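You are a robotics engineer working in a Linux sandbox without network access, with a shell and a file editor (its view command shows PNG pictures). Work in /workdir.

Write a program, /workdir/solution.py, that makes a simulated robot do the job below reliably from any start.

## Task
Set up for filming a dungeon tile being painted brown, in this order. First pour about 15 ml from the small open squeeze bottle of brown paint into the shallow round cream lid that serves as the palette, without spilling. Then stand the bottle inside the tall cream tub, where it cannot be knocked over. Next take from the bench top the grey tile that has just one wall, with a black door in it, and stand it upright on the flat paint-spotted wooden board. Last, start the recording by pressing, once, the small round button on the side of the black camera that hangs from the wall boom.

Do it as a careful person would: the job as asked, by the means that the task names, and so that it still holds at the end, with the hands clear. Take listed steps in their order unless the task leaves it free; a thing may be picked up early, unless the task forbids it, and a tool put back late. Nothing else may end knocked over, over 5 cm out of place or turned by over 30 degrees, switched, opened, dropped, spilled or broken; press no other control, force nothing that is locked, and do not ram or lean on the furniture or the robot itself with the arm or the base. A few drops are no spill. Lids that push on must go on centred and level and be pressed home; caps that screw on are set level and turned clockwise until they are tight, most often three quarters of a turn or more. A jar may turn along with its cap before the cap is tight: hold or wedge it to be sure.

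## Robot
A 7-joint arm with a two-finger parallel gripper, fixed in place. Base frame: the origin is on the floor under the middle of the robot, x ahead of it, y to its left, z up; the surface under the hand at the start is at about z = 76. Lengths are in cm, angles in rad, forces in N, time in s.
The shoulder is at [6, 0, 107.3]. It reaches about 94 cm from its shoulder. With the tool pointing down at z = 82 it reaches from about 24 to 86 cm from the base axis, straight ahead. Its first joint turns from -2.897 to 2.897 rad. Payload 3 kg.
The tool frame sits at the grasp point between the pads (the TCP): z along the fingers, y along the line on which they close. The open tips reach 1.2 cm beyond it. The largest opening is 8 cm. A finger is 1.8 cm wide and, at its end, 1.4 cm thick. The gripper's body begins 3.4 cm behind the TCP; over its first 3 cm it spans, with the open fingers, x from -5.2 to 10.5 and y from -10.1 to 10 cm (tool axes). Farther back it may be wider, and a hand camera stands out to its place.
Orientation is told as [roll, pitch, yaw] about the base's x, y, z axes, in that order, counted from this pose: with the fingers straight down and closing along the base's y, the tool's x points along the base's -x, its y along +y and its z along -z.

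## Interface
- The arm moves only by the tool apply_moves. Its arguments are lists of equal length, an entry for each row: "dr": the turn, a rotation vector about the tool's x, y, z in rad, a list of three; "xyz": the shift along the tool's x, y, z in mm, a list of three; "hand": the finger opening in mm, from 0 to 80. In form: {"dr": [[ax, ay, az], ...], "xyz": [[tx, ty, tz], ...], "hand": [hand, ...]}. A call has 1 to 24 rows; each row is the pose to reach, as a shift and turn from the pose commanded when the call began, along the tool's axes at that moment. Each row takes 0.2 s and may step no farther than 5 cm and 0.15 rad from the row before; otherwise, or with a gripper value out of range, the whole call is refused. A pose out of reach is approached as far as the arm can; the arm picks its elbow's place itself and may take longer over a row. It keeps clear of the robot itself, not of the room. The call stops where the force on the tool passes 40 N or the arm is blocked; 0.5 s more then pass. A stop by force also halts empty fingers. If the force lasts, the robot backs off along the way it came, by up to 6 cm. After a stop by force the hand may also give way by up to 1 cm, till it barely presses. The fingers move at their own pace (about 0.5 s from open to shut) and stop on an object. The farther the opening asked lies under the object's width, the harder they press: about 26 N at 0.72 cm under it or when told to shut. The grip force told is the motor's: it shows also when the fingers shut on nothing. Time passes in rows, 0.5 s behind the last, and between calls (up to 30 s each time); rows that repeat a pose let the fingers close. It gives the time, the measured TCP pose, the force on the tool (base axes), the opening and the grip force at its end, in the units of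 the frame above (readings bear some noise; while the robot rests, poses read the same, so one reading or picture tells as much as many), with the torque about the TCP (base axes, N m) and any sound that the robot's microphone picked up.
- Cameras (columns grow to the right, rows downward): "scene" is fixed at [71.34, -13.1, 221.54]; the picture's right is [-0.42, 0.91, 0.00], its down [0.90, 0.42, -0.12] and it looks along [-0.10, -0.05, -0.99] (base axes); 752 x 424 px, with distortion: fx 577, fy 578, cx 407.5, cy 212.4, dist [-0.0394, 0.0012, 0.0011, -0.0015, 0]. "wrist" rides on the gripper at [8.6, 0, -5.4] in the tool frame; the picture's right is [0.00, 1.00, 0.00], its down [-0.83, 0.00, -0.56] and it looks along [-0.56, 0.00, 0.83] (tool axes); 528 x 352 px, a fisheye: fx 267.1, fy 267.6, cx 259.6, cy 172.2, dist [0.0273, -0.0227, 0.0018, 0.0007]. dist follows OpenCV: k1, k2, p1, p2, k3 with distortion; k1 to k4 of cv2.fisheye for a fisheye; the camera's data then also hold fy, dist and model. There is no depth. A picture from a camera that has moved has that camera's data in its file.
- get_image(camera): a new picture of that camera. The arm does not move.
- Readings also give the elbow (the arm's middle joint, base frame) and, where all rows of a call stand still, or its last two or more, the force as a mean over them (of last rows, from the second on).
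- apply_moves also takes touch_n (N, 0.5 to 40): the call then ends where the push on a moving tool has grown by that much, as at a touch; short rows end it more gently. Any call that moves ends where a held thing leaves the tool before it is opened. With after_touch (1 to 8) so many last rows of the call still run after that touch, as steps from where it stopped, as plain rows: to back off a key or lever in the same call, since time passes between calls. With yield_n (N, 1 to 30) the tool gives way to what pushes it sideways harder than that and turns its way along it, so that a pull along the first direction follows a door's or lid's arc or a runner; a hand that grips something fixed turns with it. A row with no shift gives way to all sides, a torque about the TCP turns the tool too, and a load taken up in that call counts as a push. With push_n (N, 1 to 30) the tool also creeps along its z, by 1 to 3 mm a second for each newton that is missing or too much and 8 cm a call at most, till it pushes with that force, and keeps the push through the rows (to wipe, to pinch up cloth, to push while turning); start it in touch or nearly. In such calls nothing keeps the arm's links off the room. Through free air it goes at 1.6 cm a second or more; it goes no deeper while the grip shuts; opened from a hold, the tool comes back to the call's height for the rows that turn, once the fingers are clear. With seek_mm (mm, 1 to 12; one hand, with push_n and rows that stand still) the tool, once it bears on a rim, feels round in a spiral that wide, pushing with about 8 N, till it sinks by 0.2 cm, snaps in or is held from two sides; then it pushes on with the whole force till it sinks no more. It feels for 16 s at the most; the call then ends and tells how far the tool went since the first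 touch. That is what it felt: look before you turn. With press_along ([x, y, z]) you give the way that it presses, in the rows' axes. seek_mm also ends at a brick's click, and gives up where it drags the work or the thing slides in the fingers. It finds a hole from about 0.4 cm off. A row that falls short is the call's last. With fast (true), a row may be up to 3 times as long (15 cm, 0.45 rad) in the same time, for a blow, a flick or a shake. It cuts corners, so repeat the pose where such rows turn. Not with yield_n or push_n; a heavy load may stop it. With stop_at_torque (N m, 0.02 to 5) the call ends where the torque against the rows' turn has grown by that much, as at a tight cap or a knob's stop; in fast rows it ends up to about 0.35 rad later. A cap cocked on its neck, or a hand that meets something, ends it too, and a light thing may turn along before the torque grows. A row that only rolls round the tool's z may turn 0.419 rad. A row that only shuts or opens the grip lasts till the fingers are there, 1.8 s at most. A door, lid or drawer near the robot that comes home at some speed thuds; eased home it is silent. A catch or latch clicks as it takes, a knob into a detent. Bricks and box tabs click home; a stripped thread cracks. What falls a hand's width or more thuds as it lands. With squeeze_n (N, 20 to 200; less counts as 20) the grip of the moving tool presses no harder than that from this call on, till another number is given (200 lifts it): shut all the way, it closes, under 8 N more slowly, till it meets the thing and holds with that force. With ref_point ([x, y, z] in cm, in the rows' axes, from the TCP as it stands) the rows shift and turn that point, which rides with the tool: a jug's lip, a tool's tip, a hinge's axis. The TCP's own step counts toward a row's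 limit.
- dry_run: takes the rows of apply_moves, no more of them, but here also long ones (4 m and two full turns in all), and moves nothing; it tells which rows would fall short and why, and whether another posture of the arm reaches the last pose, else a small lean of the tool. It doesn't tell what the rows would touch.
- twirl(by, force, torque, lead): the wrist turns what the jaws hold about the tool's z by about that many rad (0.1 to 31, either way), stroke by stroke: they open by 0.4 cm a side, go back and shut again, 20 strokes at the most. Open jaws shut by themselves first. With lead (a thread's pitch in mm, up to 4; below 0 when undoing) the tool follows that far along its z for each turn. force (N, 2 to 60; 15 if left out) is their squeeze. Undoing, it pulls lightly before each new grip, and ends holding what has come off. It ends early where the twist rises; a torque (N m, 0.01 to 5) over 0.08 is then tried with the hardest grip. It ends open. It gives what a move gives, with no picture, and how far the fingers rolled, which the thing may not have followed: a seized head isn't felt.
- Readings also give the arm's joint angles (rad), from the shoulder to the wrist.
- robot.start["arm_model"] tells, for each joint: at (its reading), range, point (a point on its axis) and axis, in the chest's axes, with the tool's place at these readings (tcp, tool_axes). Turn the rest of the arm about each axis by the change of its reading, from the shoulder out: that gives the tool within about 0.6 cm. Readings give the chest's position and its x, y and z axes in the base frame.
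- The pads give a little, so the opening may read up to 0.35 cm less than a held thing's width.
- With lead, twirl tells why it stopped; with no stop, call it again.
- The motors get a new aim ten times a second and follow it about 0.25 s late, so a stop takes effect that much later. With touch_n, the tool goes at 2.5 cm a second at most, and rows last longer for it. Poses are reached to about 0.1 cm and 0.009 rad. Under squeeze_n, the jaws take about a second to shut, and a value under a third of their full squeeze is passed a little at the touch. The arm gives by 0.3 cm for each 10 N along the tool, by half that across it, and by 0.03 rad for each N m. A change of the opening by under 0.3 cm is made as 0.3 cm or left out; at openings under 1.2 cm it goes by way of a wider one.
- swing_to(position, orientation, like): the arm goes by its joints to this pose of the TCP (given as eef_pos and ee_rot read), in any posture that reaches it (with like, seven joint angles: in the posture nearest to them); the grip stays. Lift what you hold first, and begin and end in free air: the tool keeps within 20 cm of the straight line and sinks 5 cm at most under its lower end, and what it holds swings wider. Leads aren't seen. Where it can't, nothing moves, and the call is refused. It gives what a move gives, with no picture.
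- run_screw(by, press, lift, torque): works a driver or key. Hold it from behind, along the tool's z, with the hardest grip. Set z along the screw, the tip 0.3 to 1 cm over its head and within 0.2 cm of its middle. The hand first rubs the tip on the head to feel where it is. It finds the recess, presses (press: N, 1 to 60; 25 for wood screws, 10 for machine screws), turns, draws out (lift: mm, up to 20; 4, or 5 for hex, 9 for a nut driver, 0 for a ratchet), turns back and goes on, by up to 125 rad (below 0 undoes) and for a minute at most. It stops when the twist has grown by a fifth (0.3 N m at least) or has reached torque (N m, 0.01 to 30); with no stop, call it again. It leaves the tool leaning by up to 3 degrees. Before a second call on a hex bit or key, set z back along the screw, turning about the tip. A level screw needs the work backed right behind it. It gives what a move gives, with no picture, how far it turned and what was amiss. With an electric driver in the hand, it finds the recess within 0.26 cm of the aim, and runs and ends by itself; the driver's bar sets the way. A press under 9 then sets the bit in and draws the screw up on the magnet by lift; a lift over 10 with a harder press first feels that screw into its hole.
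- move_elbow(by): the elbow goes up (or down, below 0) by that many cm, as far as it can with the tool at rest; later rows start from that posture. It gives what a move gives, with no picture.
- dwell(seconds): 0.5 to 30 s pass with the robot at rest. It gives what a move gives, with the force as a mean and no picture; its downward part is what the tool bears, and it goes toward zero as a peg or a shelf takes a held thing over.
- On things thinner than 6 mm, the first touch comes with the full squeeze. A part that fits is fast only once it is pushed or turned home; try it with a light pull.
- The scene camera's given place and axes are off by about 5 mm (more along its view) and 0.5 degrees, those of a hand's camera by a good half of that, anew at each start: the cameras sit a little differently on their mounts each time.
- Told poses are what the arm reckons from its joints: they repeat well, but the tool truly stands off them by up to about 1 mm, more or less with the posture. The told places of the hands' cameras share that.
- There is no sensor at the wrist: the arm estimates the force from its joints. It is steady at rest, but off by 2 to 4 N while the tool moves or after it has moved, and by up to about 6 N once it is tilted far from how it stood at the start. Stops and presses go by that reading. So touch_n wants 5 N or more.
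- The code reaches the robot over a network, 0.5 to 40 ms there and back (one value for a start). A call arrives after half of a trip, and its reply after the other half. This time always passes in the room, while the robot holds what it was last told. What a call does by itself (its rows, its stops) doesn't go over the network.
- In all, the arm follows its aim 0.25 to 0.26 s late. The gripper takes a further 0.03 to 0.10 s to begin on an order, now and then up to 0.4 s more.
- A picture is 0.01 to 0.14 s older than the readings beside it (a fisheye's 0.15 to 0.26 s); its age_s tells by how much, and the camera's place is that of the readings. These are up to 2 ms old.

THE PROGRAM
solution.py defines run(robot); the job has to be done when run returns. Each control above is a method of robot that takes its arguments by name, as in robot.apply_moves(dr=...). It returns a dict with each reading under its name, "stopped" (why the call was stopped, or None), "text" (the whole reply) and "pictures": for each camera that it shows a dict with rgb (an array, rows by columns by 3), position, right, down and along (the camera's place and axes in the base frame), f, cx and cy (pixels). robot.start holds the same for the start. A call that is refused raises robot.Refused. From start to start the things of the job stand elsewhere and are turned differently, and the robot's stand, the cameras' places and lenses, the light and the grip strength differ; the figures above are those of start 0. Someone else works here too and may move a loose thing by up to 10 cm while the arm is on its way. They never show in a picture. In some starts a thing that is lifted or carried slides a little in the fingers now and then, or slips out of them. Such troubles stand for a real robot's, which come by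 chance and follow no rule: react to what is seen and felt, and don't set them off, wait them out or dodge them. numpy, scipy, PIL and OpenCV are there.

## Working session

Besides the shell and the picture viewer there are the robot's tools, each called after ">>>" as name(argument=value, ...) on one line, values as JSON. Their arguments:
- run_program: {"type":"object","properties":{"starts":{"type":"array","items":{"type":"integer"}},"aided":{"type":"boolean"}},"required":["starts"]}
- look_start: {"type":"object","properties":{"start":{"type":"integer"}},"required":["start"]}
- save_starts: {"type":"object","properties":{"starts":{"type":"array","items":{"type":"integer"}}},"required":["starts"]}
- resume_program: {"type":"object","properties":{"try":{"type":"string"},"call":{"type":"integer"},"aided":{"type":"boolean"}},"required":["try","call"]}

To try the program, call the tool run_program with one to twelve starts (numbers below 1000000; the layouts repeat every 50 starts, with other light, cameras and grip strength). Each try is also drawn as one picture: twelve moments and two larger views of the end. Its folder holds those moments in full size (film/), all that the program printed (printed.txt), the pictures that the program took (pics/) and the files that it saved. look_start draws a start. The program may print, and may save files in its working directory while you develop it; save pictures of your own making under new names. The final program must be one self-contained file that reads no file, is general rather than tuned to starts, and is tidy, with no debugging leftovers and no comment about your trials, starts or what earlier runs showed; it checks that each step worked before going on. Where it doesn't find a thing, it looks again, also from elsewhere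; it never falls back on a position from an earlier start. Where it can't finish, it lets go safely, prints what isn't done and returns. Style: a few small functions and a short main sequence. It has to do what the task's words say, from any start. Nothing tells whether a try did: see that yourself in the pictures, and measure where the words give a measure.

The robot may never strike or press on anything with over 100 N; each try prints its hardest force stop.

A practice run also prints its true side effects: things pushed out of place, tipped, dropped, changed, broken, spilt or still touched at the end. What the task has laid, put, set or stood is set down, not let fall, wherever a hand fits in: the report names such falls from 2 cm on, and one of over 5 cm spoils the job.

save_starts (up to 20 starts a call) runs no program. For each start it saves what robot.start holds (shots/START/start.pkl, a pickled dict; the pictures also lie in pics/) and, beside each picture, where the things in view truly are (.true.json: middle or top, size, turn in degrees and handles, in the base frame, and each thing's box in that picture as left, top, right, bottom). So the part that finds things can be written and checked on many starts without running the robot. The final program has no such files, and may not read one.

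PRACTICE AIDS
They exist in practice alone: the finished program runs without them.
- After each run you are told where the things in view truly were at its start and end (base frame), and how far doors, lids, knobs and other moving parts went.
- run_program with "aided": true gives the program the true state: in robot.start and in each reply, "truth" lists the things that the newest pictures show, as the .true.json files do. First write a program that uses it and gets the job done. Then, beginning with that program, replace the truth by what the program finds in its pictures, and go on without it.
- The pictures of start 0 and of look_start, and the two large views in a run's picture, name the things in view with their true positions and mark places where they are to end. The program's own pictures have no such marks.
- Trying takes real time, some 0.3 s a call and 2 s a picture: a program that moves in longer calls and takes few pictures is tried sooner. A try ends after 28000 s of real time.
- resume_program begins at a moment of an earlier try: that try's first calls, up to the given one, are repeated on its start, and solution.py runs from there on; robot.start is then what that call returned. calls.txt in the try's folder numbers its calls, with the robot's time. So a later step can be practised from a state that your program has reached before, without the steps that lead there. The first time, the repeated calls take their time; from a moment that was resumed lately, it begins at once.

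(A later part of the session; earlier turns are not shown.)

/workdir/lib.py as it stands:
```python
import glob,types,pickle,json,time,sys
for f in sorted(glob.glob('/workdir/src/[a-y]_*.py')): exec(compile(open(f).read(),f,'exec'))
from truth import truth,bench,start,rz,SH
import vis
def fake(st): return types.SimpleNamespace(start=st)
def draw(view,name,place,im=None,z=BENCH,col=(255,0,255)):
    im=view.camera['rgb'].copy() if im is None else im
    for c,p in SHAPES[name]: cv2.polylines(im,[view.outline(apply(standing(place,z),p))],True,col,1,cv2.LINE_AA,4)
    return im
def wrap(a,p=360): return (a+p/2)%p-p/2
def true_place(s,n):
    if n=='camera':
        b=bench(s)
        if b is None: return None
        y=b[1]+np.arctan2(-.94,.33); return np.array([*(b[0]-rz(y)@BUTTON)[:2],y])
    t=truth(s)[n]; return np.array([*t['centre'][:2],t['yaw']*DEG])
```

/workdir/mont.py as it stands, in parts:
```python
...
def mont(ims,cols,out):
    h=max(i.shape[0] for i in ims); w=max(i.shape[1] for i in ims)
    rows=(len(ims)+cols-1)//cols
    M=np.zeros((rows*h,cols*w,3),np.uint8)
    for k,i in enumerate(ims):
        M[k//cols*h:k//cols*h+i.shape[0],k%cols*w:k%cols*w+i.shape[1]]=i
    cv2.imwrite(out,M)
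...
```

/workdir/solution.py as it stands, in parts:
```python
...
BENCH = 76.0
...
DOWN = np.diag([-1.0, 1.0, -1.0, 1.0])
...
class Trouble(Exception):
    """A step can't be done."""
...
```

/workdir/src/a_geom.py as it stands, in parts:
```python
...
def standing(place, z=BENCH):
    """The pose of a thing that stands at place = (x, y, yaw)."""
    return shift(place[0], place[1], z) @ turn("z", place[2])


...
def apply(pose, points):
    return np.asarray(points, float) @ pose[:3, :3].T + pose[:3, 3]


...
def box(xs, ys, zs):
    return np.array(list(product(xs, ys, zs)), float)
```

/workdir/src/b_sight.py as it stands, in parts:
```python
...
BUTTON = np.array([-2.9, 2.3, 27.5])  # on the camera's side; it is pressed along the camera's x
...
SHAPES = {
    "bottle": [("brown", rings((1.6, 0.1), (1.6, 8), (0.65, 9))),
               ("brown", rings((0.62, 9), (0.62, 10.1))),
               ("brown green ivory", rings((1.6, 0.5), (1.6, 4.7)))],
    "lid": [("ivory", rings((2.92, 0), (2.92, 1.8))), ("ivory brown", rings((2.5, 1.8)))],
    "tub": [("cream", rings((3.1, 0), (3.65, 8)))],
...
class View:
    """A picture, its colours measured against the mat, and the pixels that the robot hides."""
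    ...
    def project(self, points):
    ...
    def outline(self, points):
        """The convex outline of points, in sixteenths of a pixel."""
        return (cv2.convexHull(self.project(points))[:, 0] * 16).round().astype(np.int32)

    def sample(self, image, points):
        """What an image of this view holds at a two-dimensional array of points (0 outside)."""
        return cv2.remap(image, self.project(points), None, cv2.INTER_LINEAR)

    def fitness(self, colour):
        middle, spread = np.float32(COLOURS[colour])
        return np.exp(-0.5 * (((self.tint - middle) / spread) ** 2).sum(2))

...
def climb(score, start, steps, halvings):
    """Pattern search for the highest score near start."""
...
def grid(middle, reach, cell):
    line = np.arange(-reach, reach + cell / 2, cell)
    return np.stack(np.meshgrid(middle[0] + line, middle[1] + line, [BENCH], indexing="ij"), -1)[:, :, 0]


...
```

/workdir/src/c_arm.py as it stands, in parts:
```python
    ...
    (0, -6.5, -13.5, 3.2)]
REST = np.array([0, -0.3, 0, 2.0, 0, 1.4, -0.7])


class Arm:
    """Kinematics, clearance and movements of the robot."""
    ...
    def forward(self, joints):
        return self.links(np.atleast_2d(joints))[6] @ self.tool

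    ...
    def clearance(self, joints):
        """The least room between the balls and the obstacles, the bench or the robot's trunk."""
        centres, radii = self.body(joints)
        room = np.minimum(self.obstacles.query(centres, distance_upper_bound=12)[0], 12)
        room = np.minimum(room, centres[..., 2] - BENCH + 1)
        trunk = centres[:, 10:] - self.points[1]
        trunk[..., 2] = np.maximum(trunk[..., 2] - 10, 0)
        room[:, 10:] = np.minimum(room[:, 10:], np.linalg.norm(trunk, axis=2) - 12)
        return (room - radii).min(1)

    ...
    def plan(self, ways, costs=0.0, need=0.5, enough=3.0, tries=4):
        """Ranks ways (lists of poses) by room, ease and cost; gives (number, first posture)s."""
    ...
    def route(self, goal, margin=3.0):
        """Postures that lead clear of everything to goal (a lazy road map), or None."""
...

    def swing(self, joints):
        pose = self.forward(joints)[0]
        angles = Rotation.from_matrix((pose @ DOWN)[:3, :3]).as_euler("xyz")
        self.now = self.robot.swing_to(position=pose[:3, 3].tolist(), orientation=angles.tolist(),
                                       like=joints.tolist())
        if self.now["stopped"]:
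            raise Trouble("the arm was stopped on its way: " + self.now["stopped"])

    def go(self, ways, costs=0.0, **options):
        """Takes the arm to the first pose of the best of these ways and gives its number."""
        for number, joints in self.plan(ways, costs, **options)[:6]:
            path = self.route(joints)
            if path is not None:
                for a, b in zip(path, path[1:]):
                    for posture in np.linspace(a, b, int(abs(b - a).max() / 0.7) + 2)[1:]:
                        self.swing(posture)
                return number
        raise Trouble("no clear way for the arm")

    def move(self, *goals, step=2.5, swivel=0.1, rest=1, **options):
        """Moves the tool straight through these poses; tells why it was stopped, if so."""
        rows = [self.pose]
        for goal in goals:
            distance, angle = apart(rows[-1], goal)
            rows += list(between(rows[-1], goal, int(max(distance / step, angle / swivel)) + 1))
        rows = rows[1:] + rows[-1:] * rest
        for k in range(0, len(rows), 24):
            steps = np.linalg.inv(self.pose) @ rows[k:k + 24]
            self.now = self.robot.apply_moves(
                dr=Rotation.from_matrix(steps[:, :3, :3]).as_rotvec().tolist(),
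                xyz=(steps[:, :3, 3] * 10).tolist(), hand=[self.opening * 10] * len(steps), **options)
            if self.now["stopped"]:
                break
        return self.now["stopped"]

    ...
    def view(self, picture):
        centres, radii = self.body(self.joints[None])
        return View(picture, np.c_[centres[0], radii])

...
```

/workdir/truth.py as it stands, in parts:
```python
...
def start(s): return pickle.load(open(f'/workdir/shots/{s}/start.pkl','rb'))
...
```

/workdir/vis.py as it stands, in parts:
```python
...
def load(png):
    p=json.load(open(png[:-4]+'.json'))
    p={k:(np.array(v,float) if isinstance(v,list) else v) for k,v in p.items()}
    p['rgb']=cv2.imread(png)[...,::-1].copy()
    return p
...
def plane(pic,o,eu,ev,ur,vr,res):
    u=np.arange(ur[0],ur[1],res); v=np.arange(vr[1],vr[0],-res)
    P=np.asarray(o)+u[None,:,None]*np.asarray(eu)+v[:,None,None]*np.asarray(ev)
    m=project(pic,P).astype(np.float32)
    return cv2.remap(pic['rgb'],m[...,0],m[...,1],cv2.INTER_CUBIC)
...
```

```bash
cd /workdir && python3 - <<'E'
import re
s=open('src/c_arm.py').read()
s=s.replace('''REST = np.array([0, -0.3, 0, 2.0, 0, 1.4, -0.7])
''','''POST, POST_RADIUS = np.array([-15.3, 17.1]), 3.0  # the upright on the robot's own stand
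REST = np.array([0, -0.3, 0, 2.0, 0, 1.4, -0.7])
FOLDED = np.array([0, -0.7, 0, 2.3, 0, 1.54, 0])
''')
s=s.replace('''        room = np.minimum(room, centres[..., 2] - BENCH + 1)
''','''        room = np.minimum(room, centres[..., 2] - BENCH + 1)
        room = np.minimum(room, np.linalg.norm(centres[..., :2] - POST, axis=2) - POST_RADIUS + 1)
''')
old=s[s.index('    def swing(self, joints):'):s.index('    def move(self')]
new='''    def swing(self, joints):
        pose = self.forward(joints)[0]
        angles = Rotation.from_matrix((pose @ DOWN)[:3, :3]).as_euler("xyz")
        self.now = self.robot.swing_to(position=pose[:3, 3].tolist(), orientation=angles.tolist(),
                                       like=joints.tolist())
        if self.now["stopped"]:
            raise Trouble("the arm was stopped on its way: " + self.now["stopped"])

    def travel(self, goal):
        """Takes the arm clear of everything to a posture; tells whether it got there."""
        path = self.route(goal)
        if path is None:
            return False
        try:
            for a, b in zip(path, path[1:]):
                for posture in np.linspace(a, b, int(abs(b - a).max() / 0.7) + 2)[1:]:
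                    self.swing(posture)
        except self.robot.Refused:
            return False
        return True

    def go(self, ways, costs=0.0, **options):
        """Takes the arm to the first pose of the best of these ways and gives its number."""
        for number, joints in self.plan(ways, costs, **options)[:6]:
            if self.travel(joints):
                return number
        raise Trouble("no clear way for the arm")

'''
s=s.replace(old,new)
open('src/c_arm.py','w').write(s)
E
cat > ex9.py <<'E'
import pickle,time
def run(robot):
    arm=Arm(robot); log=[]
    def snap(n,c='wrist'):
        r=robot.get_image(camera=c); log.append((n,arm.now,r))
    s=robot.start['pictures']['scene']
    mid=s['position']+s['along']*(BENCH-s['position'][2])/s['along'][2]
    az=np.arctan2(mid[1],mid[0]-6)
    q0=arm.joints[0]
    sides=sorted((-0.75,0.75),key=lambda d:abs(az+d-q0))
    for a in [q0]+[az+d for d in sides]:
        a=np.clip(a,-2.4,1.65)
        ok=arm.travel(FOLDED+[a,0,0,0,0,0,np.clip(a-az,-0.5,0.5)])
        if not ok: print('refused',a)
        snap('s','scene'); snap('w')
    pickle.dump((robot.start,log),open('log.pkl','wb'))
E
cat src/[a-y]_*.py ex9.py > solution.py
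```

```text
(no output)
```

>>> run_program(starts=[0,1,2,3,4,5,12,14,20,27], aided=true)

```text
start 0: the program ran to its end; ended at 7 s after 11 calls; force stops 0; side effects: none; picture: runs/013_start0/film.png
truly, at the start (base frame, cm): earth stone paint bottle middle [70.2, -23.4, 81.1], turned -121.0 degrees; palette lid middle [52.2, -46.6, 76.9], turned -87.0 degrees; cream mixing tub middle [90.1, -10.1, 80.0], turned 88.0 degrees; single doorway tile middle [59.2, 9.1, 78.9], turned -145.0 degrees; drying board middle [45.8, -31.4, 76.3], turned -12.0 degrees; overhead camera record key middle [61.3, -46.1, 103.5], slid to -0.0 (shut 0.0, open 0.2)
truly, at the end (base frame, cm): earth stone paint bottle middle [70.2, -23.4, 81.1], turned -121.0 degrees; palette lid middle [52.2, -46.6, 76.9], turned -87.0 degrees; cream mixing tub middle [90.1, -10.1, 80.0], turned 88.0 degrees; single doorway tile middle [59.2, 9.1, 78.9], turned -145.0 degrees; drying board middle [45.8, -31.4, 76.3], turned -12.0 degrees
truly, parts that move: overhead camera record key slides from 0 (shut) to 2 (open) mm: -0 at the start, -0 to -0 on the way, -0 at the end; overhead camera turns from -35 (shut) to 35 (open) degrees: -35 at the start, -35 to -35 on the way, -35 at the end

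start 1: the program ran to its end; ended at 8 s after 12 calls; force stops 0; side effects: none; picture: runs/013_start1/film.png
truly, at the start (base frame, cm): earth stone paint bottle middle [10.1, 69.7, 81.1], turned 148.0 degrees; palette lid middle [39.1, 77.2, 76.9], turned 34.0 degrees; cream mixing tub middle [22.5, 89.6, 80.0], turned -22.0 degrees; single doorway tile middle [0.4, 62.9, 78.9], turned -25.0 degrees; drying board middle [35.2, 56.3, 76.3], turned 168.0 degrees; overhead camera middle [44.0, 64.6, 102.7], turned to -35.0 degrees (shut -35.0, open 35.0)
truly, at the end (base frame, cm): earth stone paint bottle middle [10.1, 69.7, 81.1], turned 148.0 degrees; palette lid middle [39.1, 77.2, 76.9], turned 34.0 degrees; cream mixing tub middle [22.5, 89.6, 80.0], turned -22.0 degrees; single doorway tile middle [0.4, 62.9, 78.9], turned -25.0 degrees; drying board middle [35.2, 56.3, 76.3], turned 168.0 degrees
truly, parts that move: overhead camera turns from -35 (shut) to 35 (open) degrees: -35 at the start, -35 to -35 on the way, -35 at the end

start 2: the program ran to its end; ended at 8 s after 11 calls; force stops 0; side effects: none; picture: runs/013_start2/film.png
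truly, at the start (base frame, cm): earth stone paint bottle middle [21.8, 59.2, 81.1], turned -163.0 degrees; palette lid middle [60.0, 29.7, 76.9], turned 122.0 degrees; cream mixing tub middle [46.0, 74.0, 80.0], turned -64.0 degrees; single doorway tile middle [19.6, 66.4, 78.9], turned 127.0 degrees; drying board middle [33.1, 52.9, 76.3], turned -161.0 degrees; overhead camera middle [41.5, 35.8, 102.7], turned to -35.0 degrees (shut -35.0, open 35.0)
truly, at the end (base frame, cm): earth stone paint bottle middle [21.8, 59.2, 81.1], turned -163.0 degrees; palette lid middle [60.0, 29.7, 76.9], turned 122.0 degrees; cream mixing tub middle [46.0, 74.0, 80.0], turned -64.0 degrees; single doorway tile middle [19.6, 66.4, 78.9], turned 127.0 degrees; drying board middle [33.1, 52.9, 76.3], turned -161.0 degrees; overhead camera middle [41.5, 35.8, 102.7], turned to -35.0 degrees (shut -35.0, open 35.0); coiled steel cable middle [65.2, -8.3, 105.7]; spare toggle switch middle [75.2, -11.8, 109.3], turned to -20.0 degrees (shut -20.0, open 20.0)
truly, parts that move: overhead camera turns from -35 (shut) to 35 (open) degrees: -35 at the start, -35 to -35 on the way, -35 at the end; spare toggle switch turns from -20 (shut) to 20 (open) degrees: -20 at the start, -20 to -20 on the way, -20 at the end

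start 3: the program ran to its end; ended at 7 s after 11 calls; force stops 0; side effects: none; picture: runs/013_start3/film.png
truly, at the start (base frame, cm): earth stone paint bottle middle [56.6, 36.7, 81.1], turned 134.0 degrees; palette lid middle [61.5, -4.5, 76.9], turned 160.0 degrees; cream mixing tub middle [71.2, 20.5, 80.0], turned 132.0 degrees; single doorway tile middle [61.1, 54.8, 78.9], turned 7.0 degrees; drying board middle [44.3, 31.0, 76.3], turned 171.0 degrees
truly, at the end (base frame, cm): earth stone paint bottle middle [56.6, 36.7, 81.1], turned 134.0 degrees; palette lid middle [61.5, -4.5, 76.9], turned 160.0 degrees; cream mixing tub middle [71.2, 20.5, 80.0], turned 132.0 degrees; single doorway tile middle [61.1, 54.8, 78.9], turned 7.0 degrees; drying board middle [44.3, 31.0, 76.3], turned 171.0 degrees
truly, parts that move: overhead camera turns from -35 (shut) to 35 (open) degrees: -35 at the start, -35 to -35 on the way, -35 at the end

start 4: the program ran to its end; ended at 8 s after 11 calls; force stops 0; side effects: none; picture: runs/013_start4/film.png
truly, at the start (base frame, cm): earth stone paint bottle middle [64.3, 42.3, 81.1], turned 140.0 degrees; palette lid middle [60.2, 10.1, 76.9], turned -76.0 degrees; cream mixing tub middle [69.4, 18.7, 80.0], turned 65.0 degrees; single doorway tile middle [48.9, 26.5, 78.9], turned 170.0 degrees; drying board middle [66.7, -5.0, 76.3], turned 21.0 degrees
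truly, at the end (base frame, cm): earth stone paint bottle middle [64.3, 42.3, 81.1], turned 140.0 degrees; palette lid middle [60.2, 10.1, 76.9], turned -76.0 degrees; cream mixing tub middle [69.4, 18.7, 80.0], turned 65.0 degrees; single doorway tile middle [48.9, 26.5, 78.9], turned 170.0 degrees; drying board middle [66.7, -5.0, 76.3], turned 21.0 degrees
truly, parts that move: overhead camera record key slides from 0 (shut) to 2 (open) mm: -0 at the start, -0 to -0 on the way, -0 at the end

start 5: the program ran to its end; ended at 8 s after 11 calls; force stops 0; side effects: none; picture: runs/013_start5/film.png
truly, at the start (base frame, cm): earth stone paint bottle middle [41.6, 67.0, 81.1], turned -133.0 degrees; palette lid middle [45.5, 24.1, 76.9], turned 4.0 degrees; cream mixing tub middle [58.2, 69.9, 80.0], turned -120.0 degrees; single doorway tile middle [33.6, 75.3, 78.9], turned 110.0 degrees; drying board middle [31.6, 36.4, 76.3], turned -98.0 degrees; overhead camera middle [48.5, 28.7, 102.7], turned to -35.0 degrees (shut -35.0, open 35.0)
truly, at the end (base frame, cm): earth stone paint bottle middle [41.6, 67.0, 81.1], turned -133.0 degrees; palette lid middle [45.5, 24.1, 76.9], turned 4.0 degrees; cream mixing tub middle [58.2, 69.9, 80.0], turned -120.0 degrees; single doorway tile middle [33.6, 75.3, 78.9], turned 110.0 degrees; drying board middle [31.6, 36.4, 76.3], turned -98.0 degrees; overhead camera middle [48.5, 28.7, 102.7], turned to -35.0 degrees (shut -35.0, open 35.0); coiled steel cable middle [72.3, -15.4, 105.7]
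truly, parts that move: overhead camera turns from -35 (shut) to 35 (open) degrees: -35 at the start, -35 to -35 on the way, -35 at the end; overhead camera record key slides from 0 (shut) to 2 (open) mm: -0 at the start, -0 to -0 on the way, -0 at the end

start 12: the program ran to its end; ended at 8 s after 11 calls; force stops 0; side effects: none; picture: runs/013_start12/film.png
truly, at the start (base frame, cm): earth stone paint bottle middle [63.3, -6.6, 81.1], turned 60.0 degrees; palette lid middle [70.7, -34.6, 76.9], turned -130.0 degrees; cream mixing tub middle [91.9, 2.3, 80.0], turned -94.0 degrees; single doorway tile middle [61.6, 25.5, 78.9], turned -124.0 degrees; drying board middle [42.3, 7.2, 76.3], turned -173.0 degrees; overhead camera record key middle [56.3, -21.1, 103.5], slid to -0.0 (shut 0.0, open 0.2); overhead camera middle [54.6, -24.0, 102.7], turned to -35.0 degrees (shut -35.0, open 35.0); camera boom middle [82.1, -25.8, 142.0], turned to -12.0 degrees (shut -12.0, open 75.0)
truly, at the end (base frame, cm): earth stone paint bottle middle [63.3, -6.6, 81.1], turned 60.0 degrees; palette lid middle [70.7, -34.6, 76.9], turned -130.0 degrees; cream mixing tub middle [91.9, 2.3, 80.0], turned -94.0 degrees; single doorway tile middle [61.6, 25.5, 78.9], turned -124.0 degrees; drying board middle [42.3, 7.2, 76.3], turned -173.0 degrees; overhead camera record key middle [56.3, -21.1, 103.5], slid to -0.0 (shut 0.0, open 0.2)
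truly, parts that move: overhead camera record key slides from 0 (shut) to 2 (open) mm: -0 at the start, -0 to -0 on the way, -0 at the end; overhead camera turns from -35 (shut) to 35 (open) degrees: -35 at the start, -35 to -35 on the way, -35 at the end; camera boom turns from -12 (shut) to 75 (open) degrees: -12 at the start, -12 to -12 on the way, -12 at the end

start 14: the program ran to its end; ended at 8 s after 11 calls; force stops 0; side effects: none; picture: runs/013_start14/film.png
truly, at the start (base frame, cm): earth stone paint bottle middle [40.4, 61.0, 81.1], turned 172.0 degrees; palette lid middle [49.1, 54.1, 76.9], turned -105.0 degrees; cream mixing tub middle [43.4, 76.0, 80.0], turned 52.0 degrees; single doorway tile middle [3.8, 55.0, 78.9], turned -108.0 degrees; drying board middle [27.0, 42.6, 76.3], turned -13.0 degrees
truly, at the end (base frame, cm): earth stone paint bottle middle [40.4, 61.0, 81.1], turned 172.0 degrees; palette lid middle [49.1, 54.1, 76.9], turned -105.0 degrees; cream mixing tub middle [43.4, 76.0, 80.0], turned 52.0 degrees; single doorway tile middle [3.8, 55.0, 78.9], turned -108.0 degrees; drying board middle [27.0, 42.6, 76.3], turned -13.0 degrees
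truly, parts that move: overhead camera turns from -35 (shut) to 35 (open) degrees: -35 at the start, -35 to -35 on the way, -35 at the end

start 20: the program ran to its end; ended at 9 s after 12 calls; force stops 0; side effects: none; picture: runs/013_start20/film.png
truly, at the start (base frame, cm): earth stone paint bottle middle [65.2, 39.2, 81.1], turned -33.0 degrees; palette lid middle [44.3, 23.7, 76.9], turned -177.0 degrees; cream mixing tub middle [83.7, 27.0, 80.0], turned 173.0 degrees; single doorway tile middle [57.9, 24.1, 78.9], turned 141.0 degrees; drying board middle [34.4, 41.2, 76.3], turned 88.0 degrees; overhead camera record key middle [46.3, 8.9, 103.5], slid to -0.0 (shut 0.0, open 0.2); overhead camera middle [44.6, 6.0, 102.7], turned to -35.0 degrees (shut -35.0, open 35.0); camera boom middle [72.1, 4.2, 142.0], turned to -12.0 degrees (shut -12.0, open 75.0)
truly, at the end (base frame, cm): earth stone paint bottle middle [65.2, 39.2, 81.1], turned -33.0 degrees; palette lid middle [44.3, 23.7, 76.9], turned -177.0 degrees; cream mixing tub middle [83.7, 27.0, 80.0], turned 173.0 degrees; single doorway tile middle [57.9, 24.1, 78.9], turned 141.0 degrees; drying board middle [34.4, 41.2, 76.3], turned 88.0 degrees; overhead camera middle [44.6, 6.0, 102.7], turned to -35.0 degrees (shut -35.0, open 35.0); coiled steel cable middle [30.2, -42.0, 105.7]; camera boom middle [72.1, 4.2, 142.0], turned to -12.0 degrees (shut -12.0, open 75.0); castle grey paint bottle cap middle [54.5, -19.5, 87.5], turned -150.0 degrees
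truly, parts that move: overhead camera record key slides from 0 (shut) to 2 (open) mm: -0 at the start, -0 to -0 on the way, -0 at the end; overhead camera turns from -35 (shut) to 35 (open) degrees: -35 at the start, -35 to -35 on the way, -35 at the end; camera boom turns from -12 (shut) to 75 (open) degrees: -12 at the start, -12 to -12 on the way, -12 at the end

start 27: the program ran to its end; ended at 10 s after 12 calls; force stops 0; side effects: none; picture: runs/013_start27/film.png
truly, at the start (base frame, cm): earth stone paint bottle middle [41.2, 78.4, 81.1], turned -116.0 degrees; palette lid middle [56.5, 43.6, 76.9], turned 168.0 degrees; cream mixing tub middle [30.5, 80.5, 80.0], turned -136.0 degrees; single doorway tile middle [5.4, 75.9, 78.9], turned 19.0 degrees; drying board middle [26.1, 54.0, 76.3], turned 137.0 degrees; overhead camera middle [34.4, 42.9, 102.7], turned to -35.0 degrees (shut -35.0, open 35.0)
truly, at the end (base frame, cm): earth stone paint bottle middle [41.2, 78.4, 81.1], turned -116.0 degrees; palette lid middle [56.5, 43.6, 76.9], turned 168.0 degrees; cream mixing tub middle [30.5, 80.5, 80.0], turned -136.0 degrees; single doorway tile middle [5.4, 75.9, 78.9], turned 19.0 degrees; drying board middle [26.1, 54.0, 76.3], turned 137.0 degrees; overhead camera middle [34.4, 42.9, 102.7], turned to -35.0 degrees (shut -35.0, open 35.0)
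truly, parts that move: overhead camera turns from -35 (shut) to 35 (open) degrees: -35 at the start, -35 to -35 on the way, -35 at the end; spare toggle switch turns from -20 (shut) to 20 (open) degrees: -20 at the start, -20 to -20 on the way, -20 at the end
```

```bash
cd /workdir && export OMP_NUM_THREADS=1 OPENBLAS_NUM_THREADS=1 && cat >> lib.py <<'E'
def load_run(folder,with_start=True):
    st,log=pickle.load(open(folder+'/log.pkl','rb')); arm=Arm(fake(st)); V=[]
    if with_start: V=[('s0',arm.view(st['pictures']['scene'])),('w0',arm.view(st['pictures']['wrist']))]
    for n,now,r in log:
        arm.now=now; arm.opening=now['finger_gap']
        V.append((n,arm.view(list(r['pictures'].values())[0])))
    return arm,V
def show(ims,cols,out='v/a.png'):
    from mont import mont
    mont([np.ascontiguousarray((np.dstack([i]*3) if i.ndim==2 else i[...,::-1]).clip(0,255).astype(np.uint8)) for i in ims],cols,out)
E
cat > t4.py <<'E'
from lib import *
ims=[]
for s,k in ((2,4),(12,4),(27,6)):
    arm,V=load_run(f'runs/013_start{s}')
    for n,v in V[k:k+2]:
        ims.append(cv2.resize(v.rgb,(528,352) if n[0]=='w' else (528,298))); 
        m=(v.fitness('mat')+v.fitness('floor')>0.1)*255.*(0.3+0.7*v.open)
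        ims.append(cv2.resize(m,(528,352) if n[0]=='w' else (528,298)))
show(ims,4)
E
python3 t4.py
```

```text
(no output)
```

View /workdir/v/a.png

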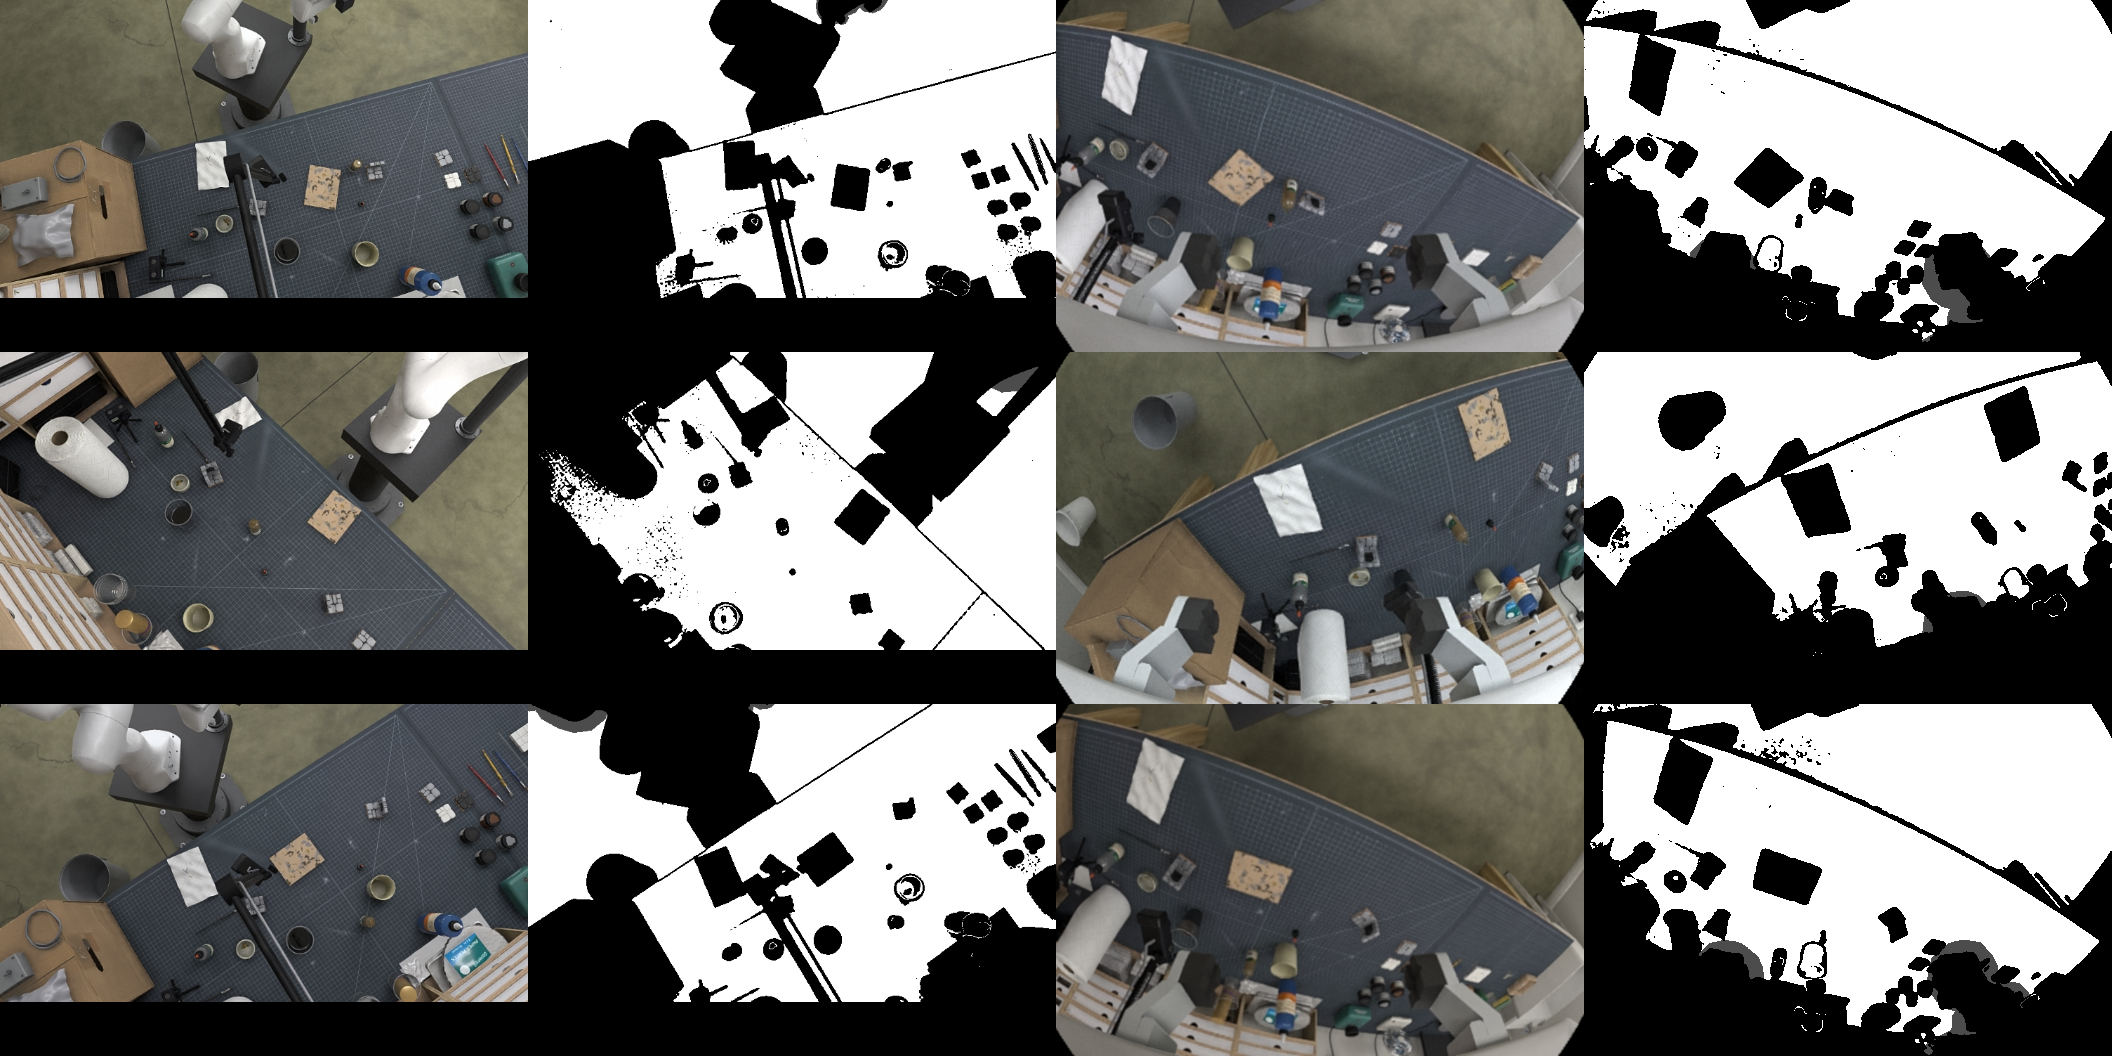

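```bash
cd /workdir && export OMP_NUM_THREADS=1 OPENBLAS_NUM_THREADS=1 && ls runs/004_start0/pics/*.png runs/005_start0/pics/*.png | tr '\n' ' ' && cat > t5.py <<'E'
from lib import *
def crop(v,pose,c,half_cm,size=400,parts=None,pts=()):
    d=np.linalg.norm(apply(pose,c)-v.eye); half=int(half_cm/d*v.camera['f']); uv=v.project(apply(pose,c)).round().astype(int)
    P=600; im=cv2.copyMakeBorder(v.camera['rgb'],P,P,P,P,0)[uv[1]+P-half:uv[1]+P+half,uv[0]+P-half:uv[0]+P+half]
    sc=size/(2*half); im=cv2.resize(im,(size,size),interpolation=cv2.INTER_CUBIC)
    im=(255*(im/255.)**0.6).astype(np.uint8)
    for _,p in parts or []:
        o=(((v.outline(apply(pose,p))/16-uv+half+0.5)*sc-0.5)*16).astype(np.int32); cv2.polylines(im,[o],True,(255,0,255),1,cv2.LINE_AA,4)
    for p in pts:
        o=((v.project(apply(pose,p))-uv+half+0.5)*sc-0.5).round().astype(int); cv2.drawMarker(im,tuple(map(int,o)),(0,255,0),0,8)
    return im
if __name__=='__main__':
    ims=[]
    for s in (6,7,13,23):
        arm,V=load_run(f'runs/012_start{s}'); pose=standing(true_place(s,'camera'))
        ims.append(crop(V[-1][1],pose,[0,0,28],9,400,SHAPES['camera'],[BUTTON]))
    for s,k in ((12,3),(12,5),(12,7),(20,3),(20,5),(20,7),(2,3),(27,3)):
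        arm,V=load_run(f'runs/013_start{s}'); pose=standing(true_place(s,'camera'))
        try: ims.append(crop(V[k][1],pose,[0,0,28],9,400,SHAPES['camera'],[BUTTON]))
        except Exception as e: print(s,k,'out')
    show(ims,4)
E
python3 t5.py
```

```text
runs/004_start0/pics/000_scene.png runs/004_start0/pics/000_wrist.png runs/004_start0/pics/002_wrist.png runs/004_start0/pics/004_wrist.png runs/004_start0/pics/007_wrist.png runs/004_start0/pics/009_wrist.png runs/004_start0/pics/011_wrist.png runs/004_start0/pics/014_wrist.png runs/004_start0/pics/016_wrist.png runs/004_start0/pics/018_wrist.png runs/004_start0/pics/021_wrist.png runs/004_start0/pics/023_wrist.png runs/004_start0/pics/025_wrist.png runs/004_start0/pics/028_wrist.png runs/004_start0/pics/030_wrist.png runs/004_start0/pics/032_wrist.png runs/004_start0/pics/034_wrist.png runs/005_start0/pics/000_scene.png runs/005_start0/pics/000_wrist.png runs/005_start0/pics/002_wrist.png runs/005_start0/pics/004_wrist.png runs/005_start0/pics/007_wrist.png runs/005_start0/pics/009_wrist.png runs/005_start0/pics/011_wrist.png runs/005_start0/pics/014_wrist.png runs/005_start0/pics/016_wrist.png runs/005_start0/pics/019_wrist.png runs/005_start0/pics/021_wrist.png runs/005_start0/pics/023_wrist.png runs/005_start0/pics/025_wrist.png runs/005_start0/pics/028_scene.png runs/005_start0/pics/034_scene.png runs/005_start0/pics/041_scene.png 
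```

View /workdir/v/a.png

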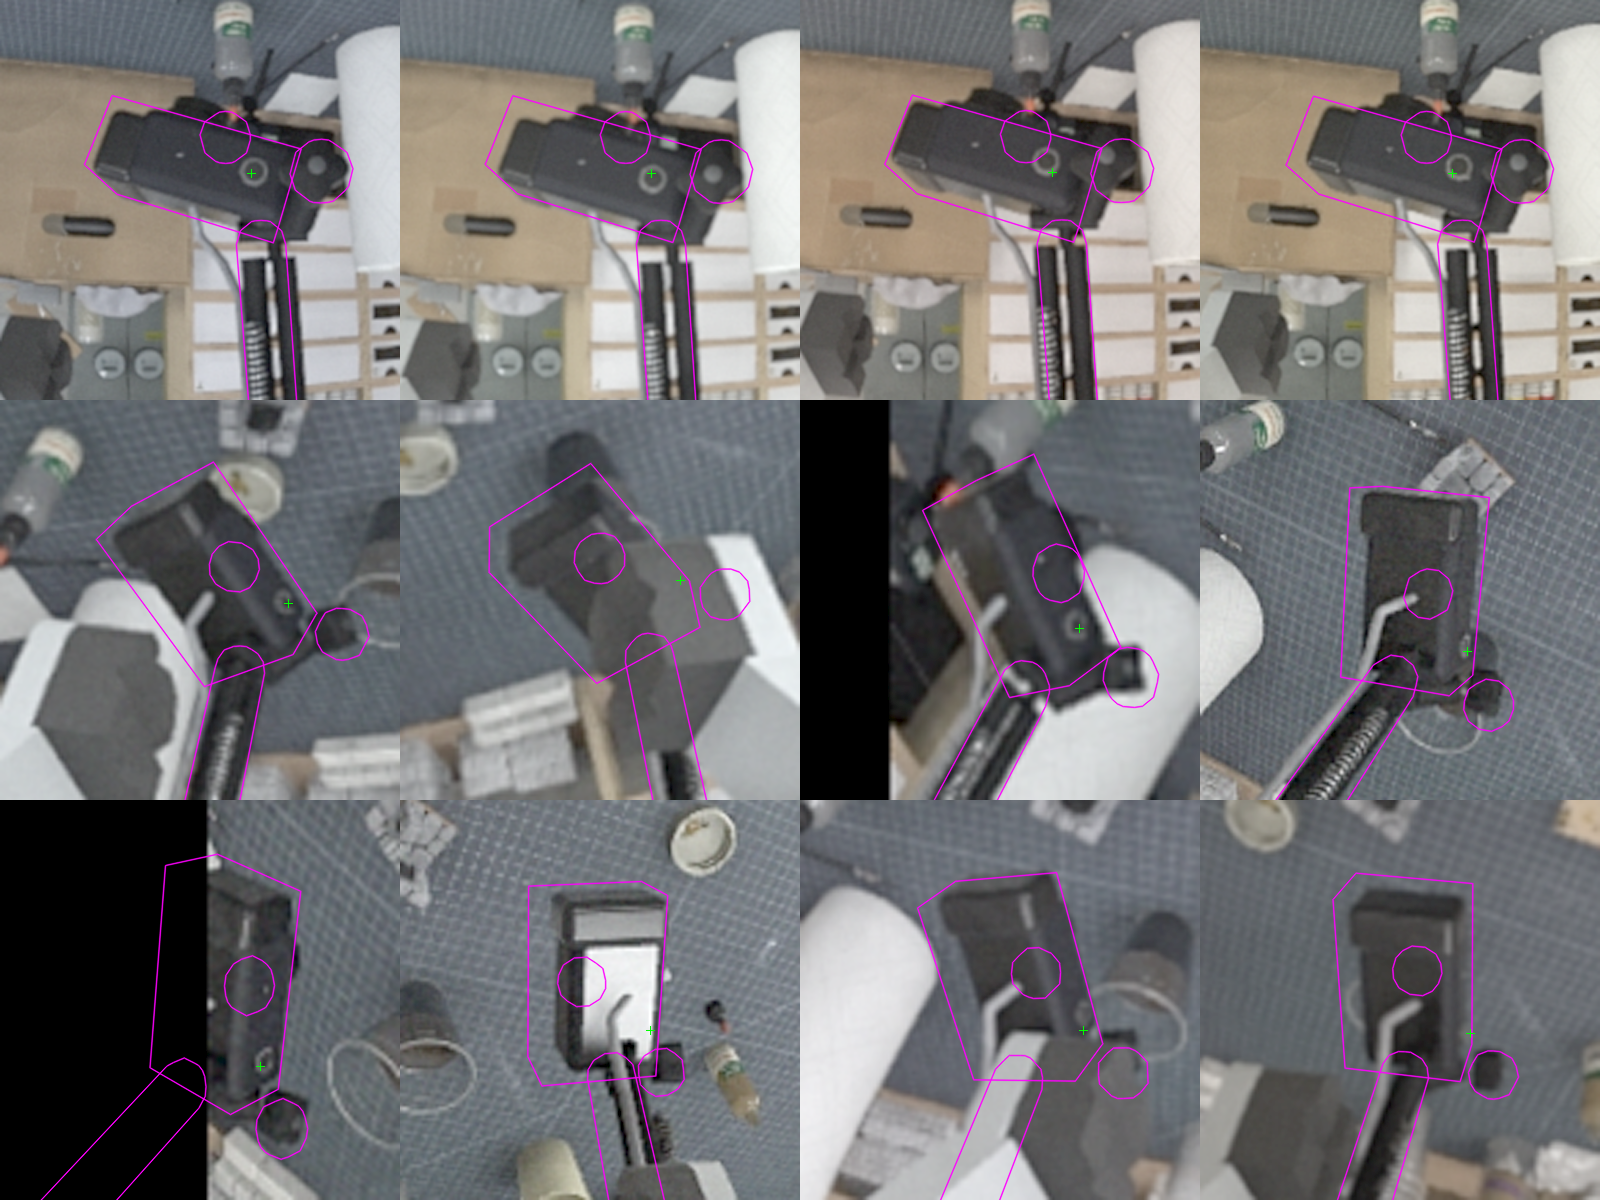

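```bash
cd /workdir && export OMP_NUM_THREADS=1 OPENBLAS_NUM_THREADS=1 && cat > t6.py <<'E'
from lib import *
ims=[]
for s in range(0,40):
    st=start(s); arm=Arm(fake(st)); p=st['pictures']['wrist']
    if s<12: print(s,arm.eye.round(2),arm.sight.round(3),p['f'],p['cx'],p['cy'],st['finger_gap'])
    if s in (0,1,2,6,7,13):
        T=arm.pose
        # plane x=+0.9 of the tool (the face of the fingers toward the camera)
        im=vis.plane(p,apply(T,[0.9,0,0]),T[:3,1],T[:3,2],(-9,9),(-4.5,2.5),0.0225)
        im=(255*(im/255.)**0.7).astype(np.uint8)
        ims.append(vis.grid(im,(-9,9),(-4.5,2.5),0.0225))
show(ims,2)
E
python3 t6.py
```

```text
0 [ 8.52  0.05 -5.43] [-0.562  0.001  0.827] 267.1 259.6 172.2 7.99
1 [ 8.5  -0.   -5.41] [-0.563 -0.001  0.826] 267.1 259.6 172.2 8.0
2 [ 8.75 -0.02 -5.43] [-0.564 -0.     0.826] 267.1 259.6 172.2 8.01
3 [ 8.7   0.03 -5.42] [-0.563  0.001  0.827] 267.1 259.6 172.2 7.99
4 [ 8.49 -0.06 -5.42] [-0.564  0.     0.826] 267.1 259.6 172.2 8.01
5 [ 8.64  0.09 -5.42] [-0.563  0.     0.826] 267.1 259.6 172.2 8.0
6 [ 8.68  0.08 -5.43] [-0.564 -0.001  0.826] 267.1 259.6 172.2 7.99
7 [ 8.72 -0.01 -5.46] [-0.561 -0.     0.828] 267.1 259.6 172.2 8.0
8 [ 8.53 -0.01 -5.41] [-0.564  0.     0.826] 267.1 259.6 172.2 8.0
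9 [ 8.7   0.11 -5.44] [-0.562  0.     0.827] 267.1 259.6 172.2 7.99
10 [ 8.61  0.09 -5.41] [-0.562  0.     0.827] 267.1 259.6 172.2 7.99
11 [ 8.67 -0.16 -5.44] [-0.563  0.001  0.826] 267.1 259.6 172.2 8.0
```

View /workdir/v/a.png

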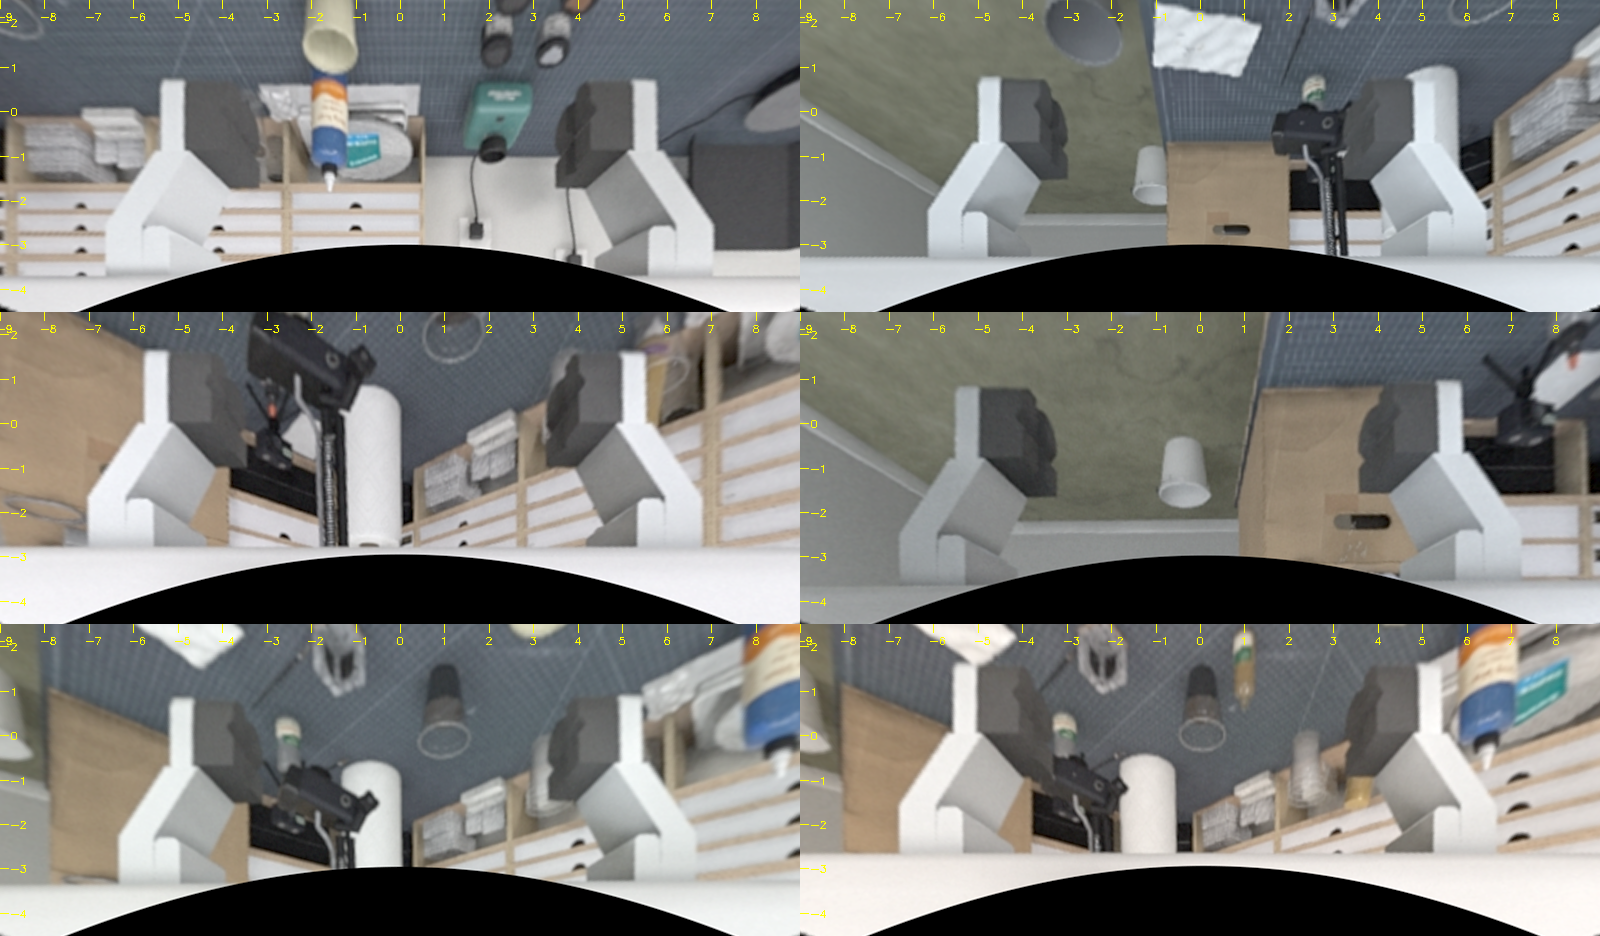

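```bash
cd /workdir && export OMP_NUM_THREADS=1 OPENBLAS_NUM_THREADS=1 && cat > t7.py <<'E'
from lib import *
def mount_error(view, pose, gap, X=0.9,Y=0.9,Z0=-0.45,Z1=1.15):
    light = cv2.GaussianBlur(view.tint[..., 0], (0, 0), 1)
    y=gap/2+Y
    edges=[(np.linspace((X,y,Z0+0.2),(X,y,Z1-0.2),8),(0,0.1,0)),
           (np.linspace((X-0.2,y,Z0),(-X+0.3,y,Z0),8),(0,0,-0.15)),
           (np.linspace((X,y+0.1,Z1),(X,y+0.4,Z1),3),(0,0,-0.12))]
    sides=[np.concatenate([(e+sg*np.array(d))*(1,m,1) for e,d in edges for m in (-1,1)]) for sg in (1,-1)]
    def contrast(errors):
        a,b=[view.sample(light,apply(pose,s-np.reshape(errors,(-1,1,3)))) for s in sides]
        return np.tanh(a-b).mean(1)
    errors=box(*[np.linspace(-1,1,21)]*3)
    e,top=climb(lambda e:contrast(e)[0],errors[np.argmax(contrast(errors))],[0.05]*3,4)
    return e,top
if __name__=='__main__':
    E=[];M=0
    for s in range(0,40):
        st=start(s); arm=Arm(fake(st)); p=st['pictures']['wrist']; v=View(p,[]); T=arm.pose
        e,top=mount_error(v,T,st['finger_gap']); E.append([*e,top])
        p=dict(p,position=p['position']+T[:3,:3]@e)
        M=M+vis.plane(p,apply(T,[0.9,0,0]),T[:3,1],T[:3,2],(-8,8),(-4,2),0.01)/40.
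    E=np.array(E); print(E[:14].round(2)); print(E.mean(0).round(3),E.std(0).round(3),E.min(0).round(2),E.max(0).round(2))
    show([vis.grid(M.astype(np.uint8),(-8,8),(-4,2),0.01)],1)
E
python3 t7.py
```

```text
[[-0.19 -0.19  0.52  0.7 ]
 [ 0.44 -0.15 -0.1   0.69]
 [-0.26  0.11 -0.31  0.68]
 [-0.52  0.01  0.52  0.6 ]
 [ 0.44  0.09 -0.45  0.66]
 [ 0.03 -0.26  0.16  0.66]
 [-0.37 -0.16  0.46  0.69]
 [ 0.21 -0.12  0.02  0.68]
 [ 0.5  -0.02 -0.52  0.66]
 [-0.39 -0.12  0.31  0.69]
 [ 0.1   0.01 -0.25  0.71]
 [-0.17  0.25  0.33  0.7 ]
 [-0.03  0.07  0.14  0.67]
 [-0.06  0.06 -0.51  0.64]]
[0.02  0.038 0.011 0.679] [0.274 0.197 0.319 0.029] [-0.52 -0.26 -0.52  0.6 ] [0.5  0.59 0.89 0.73]
```

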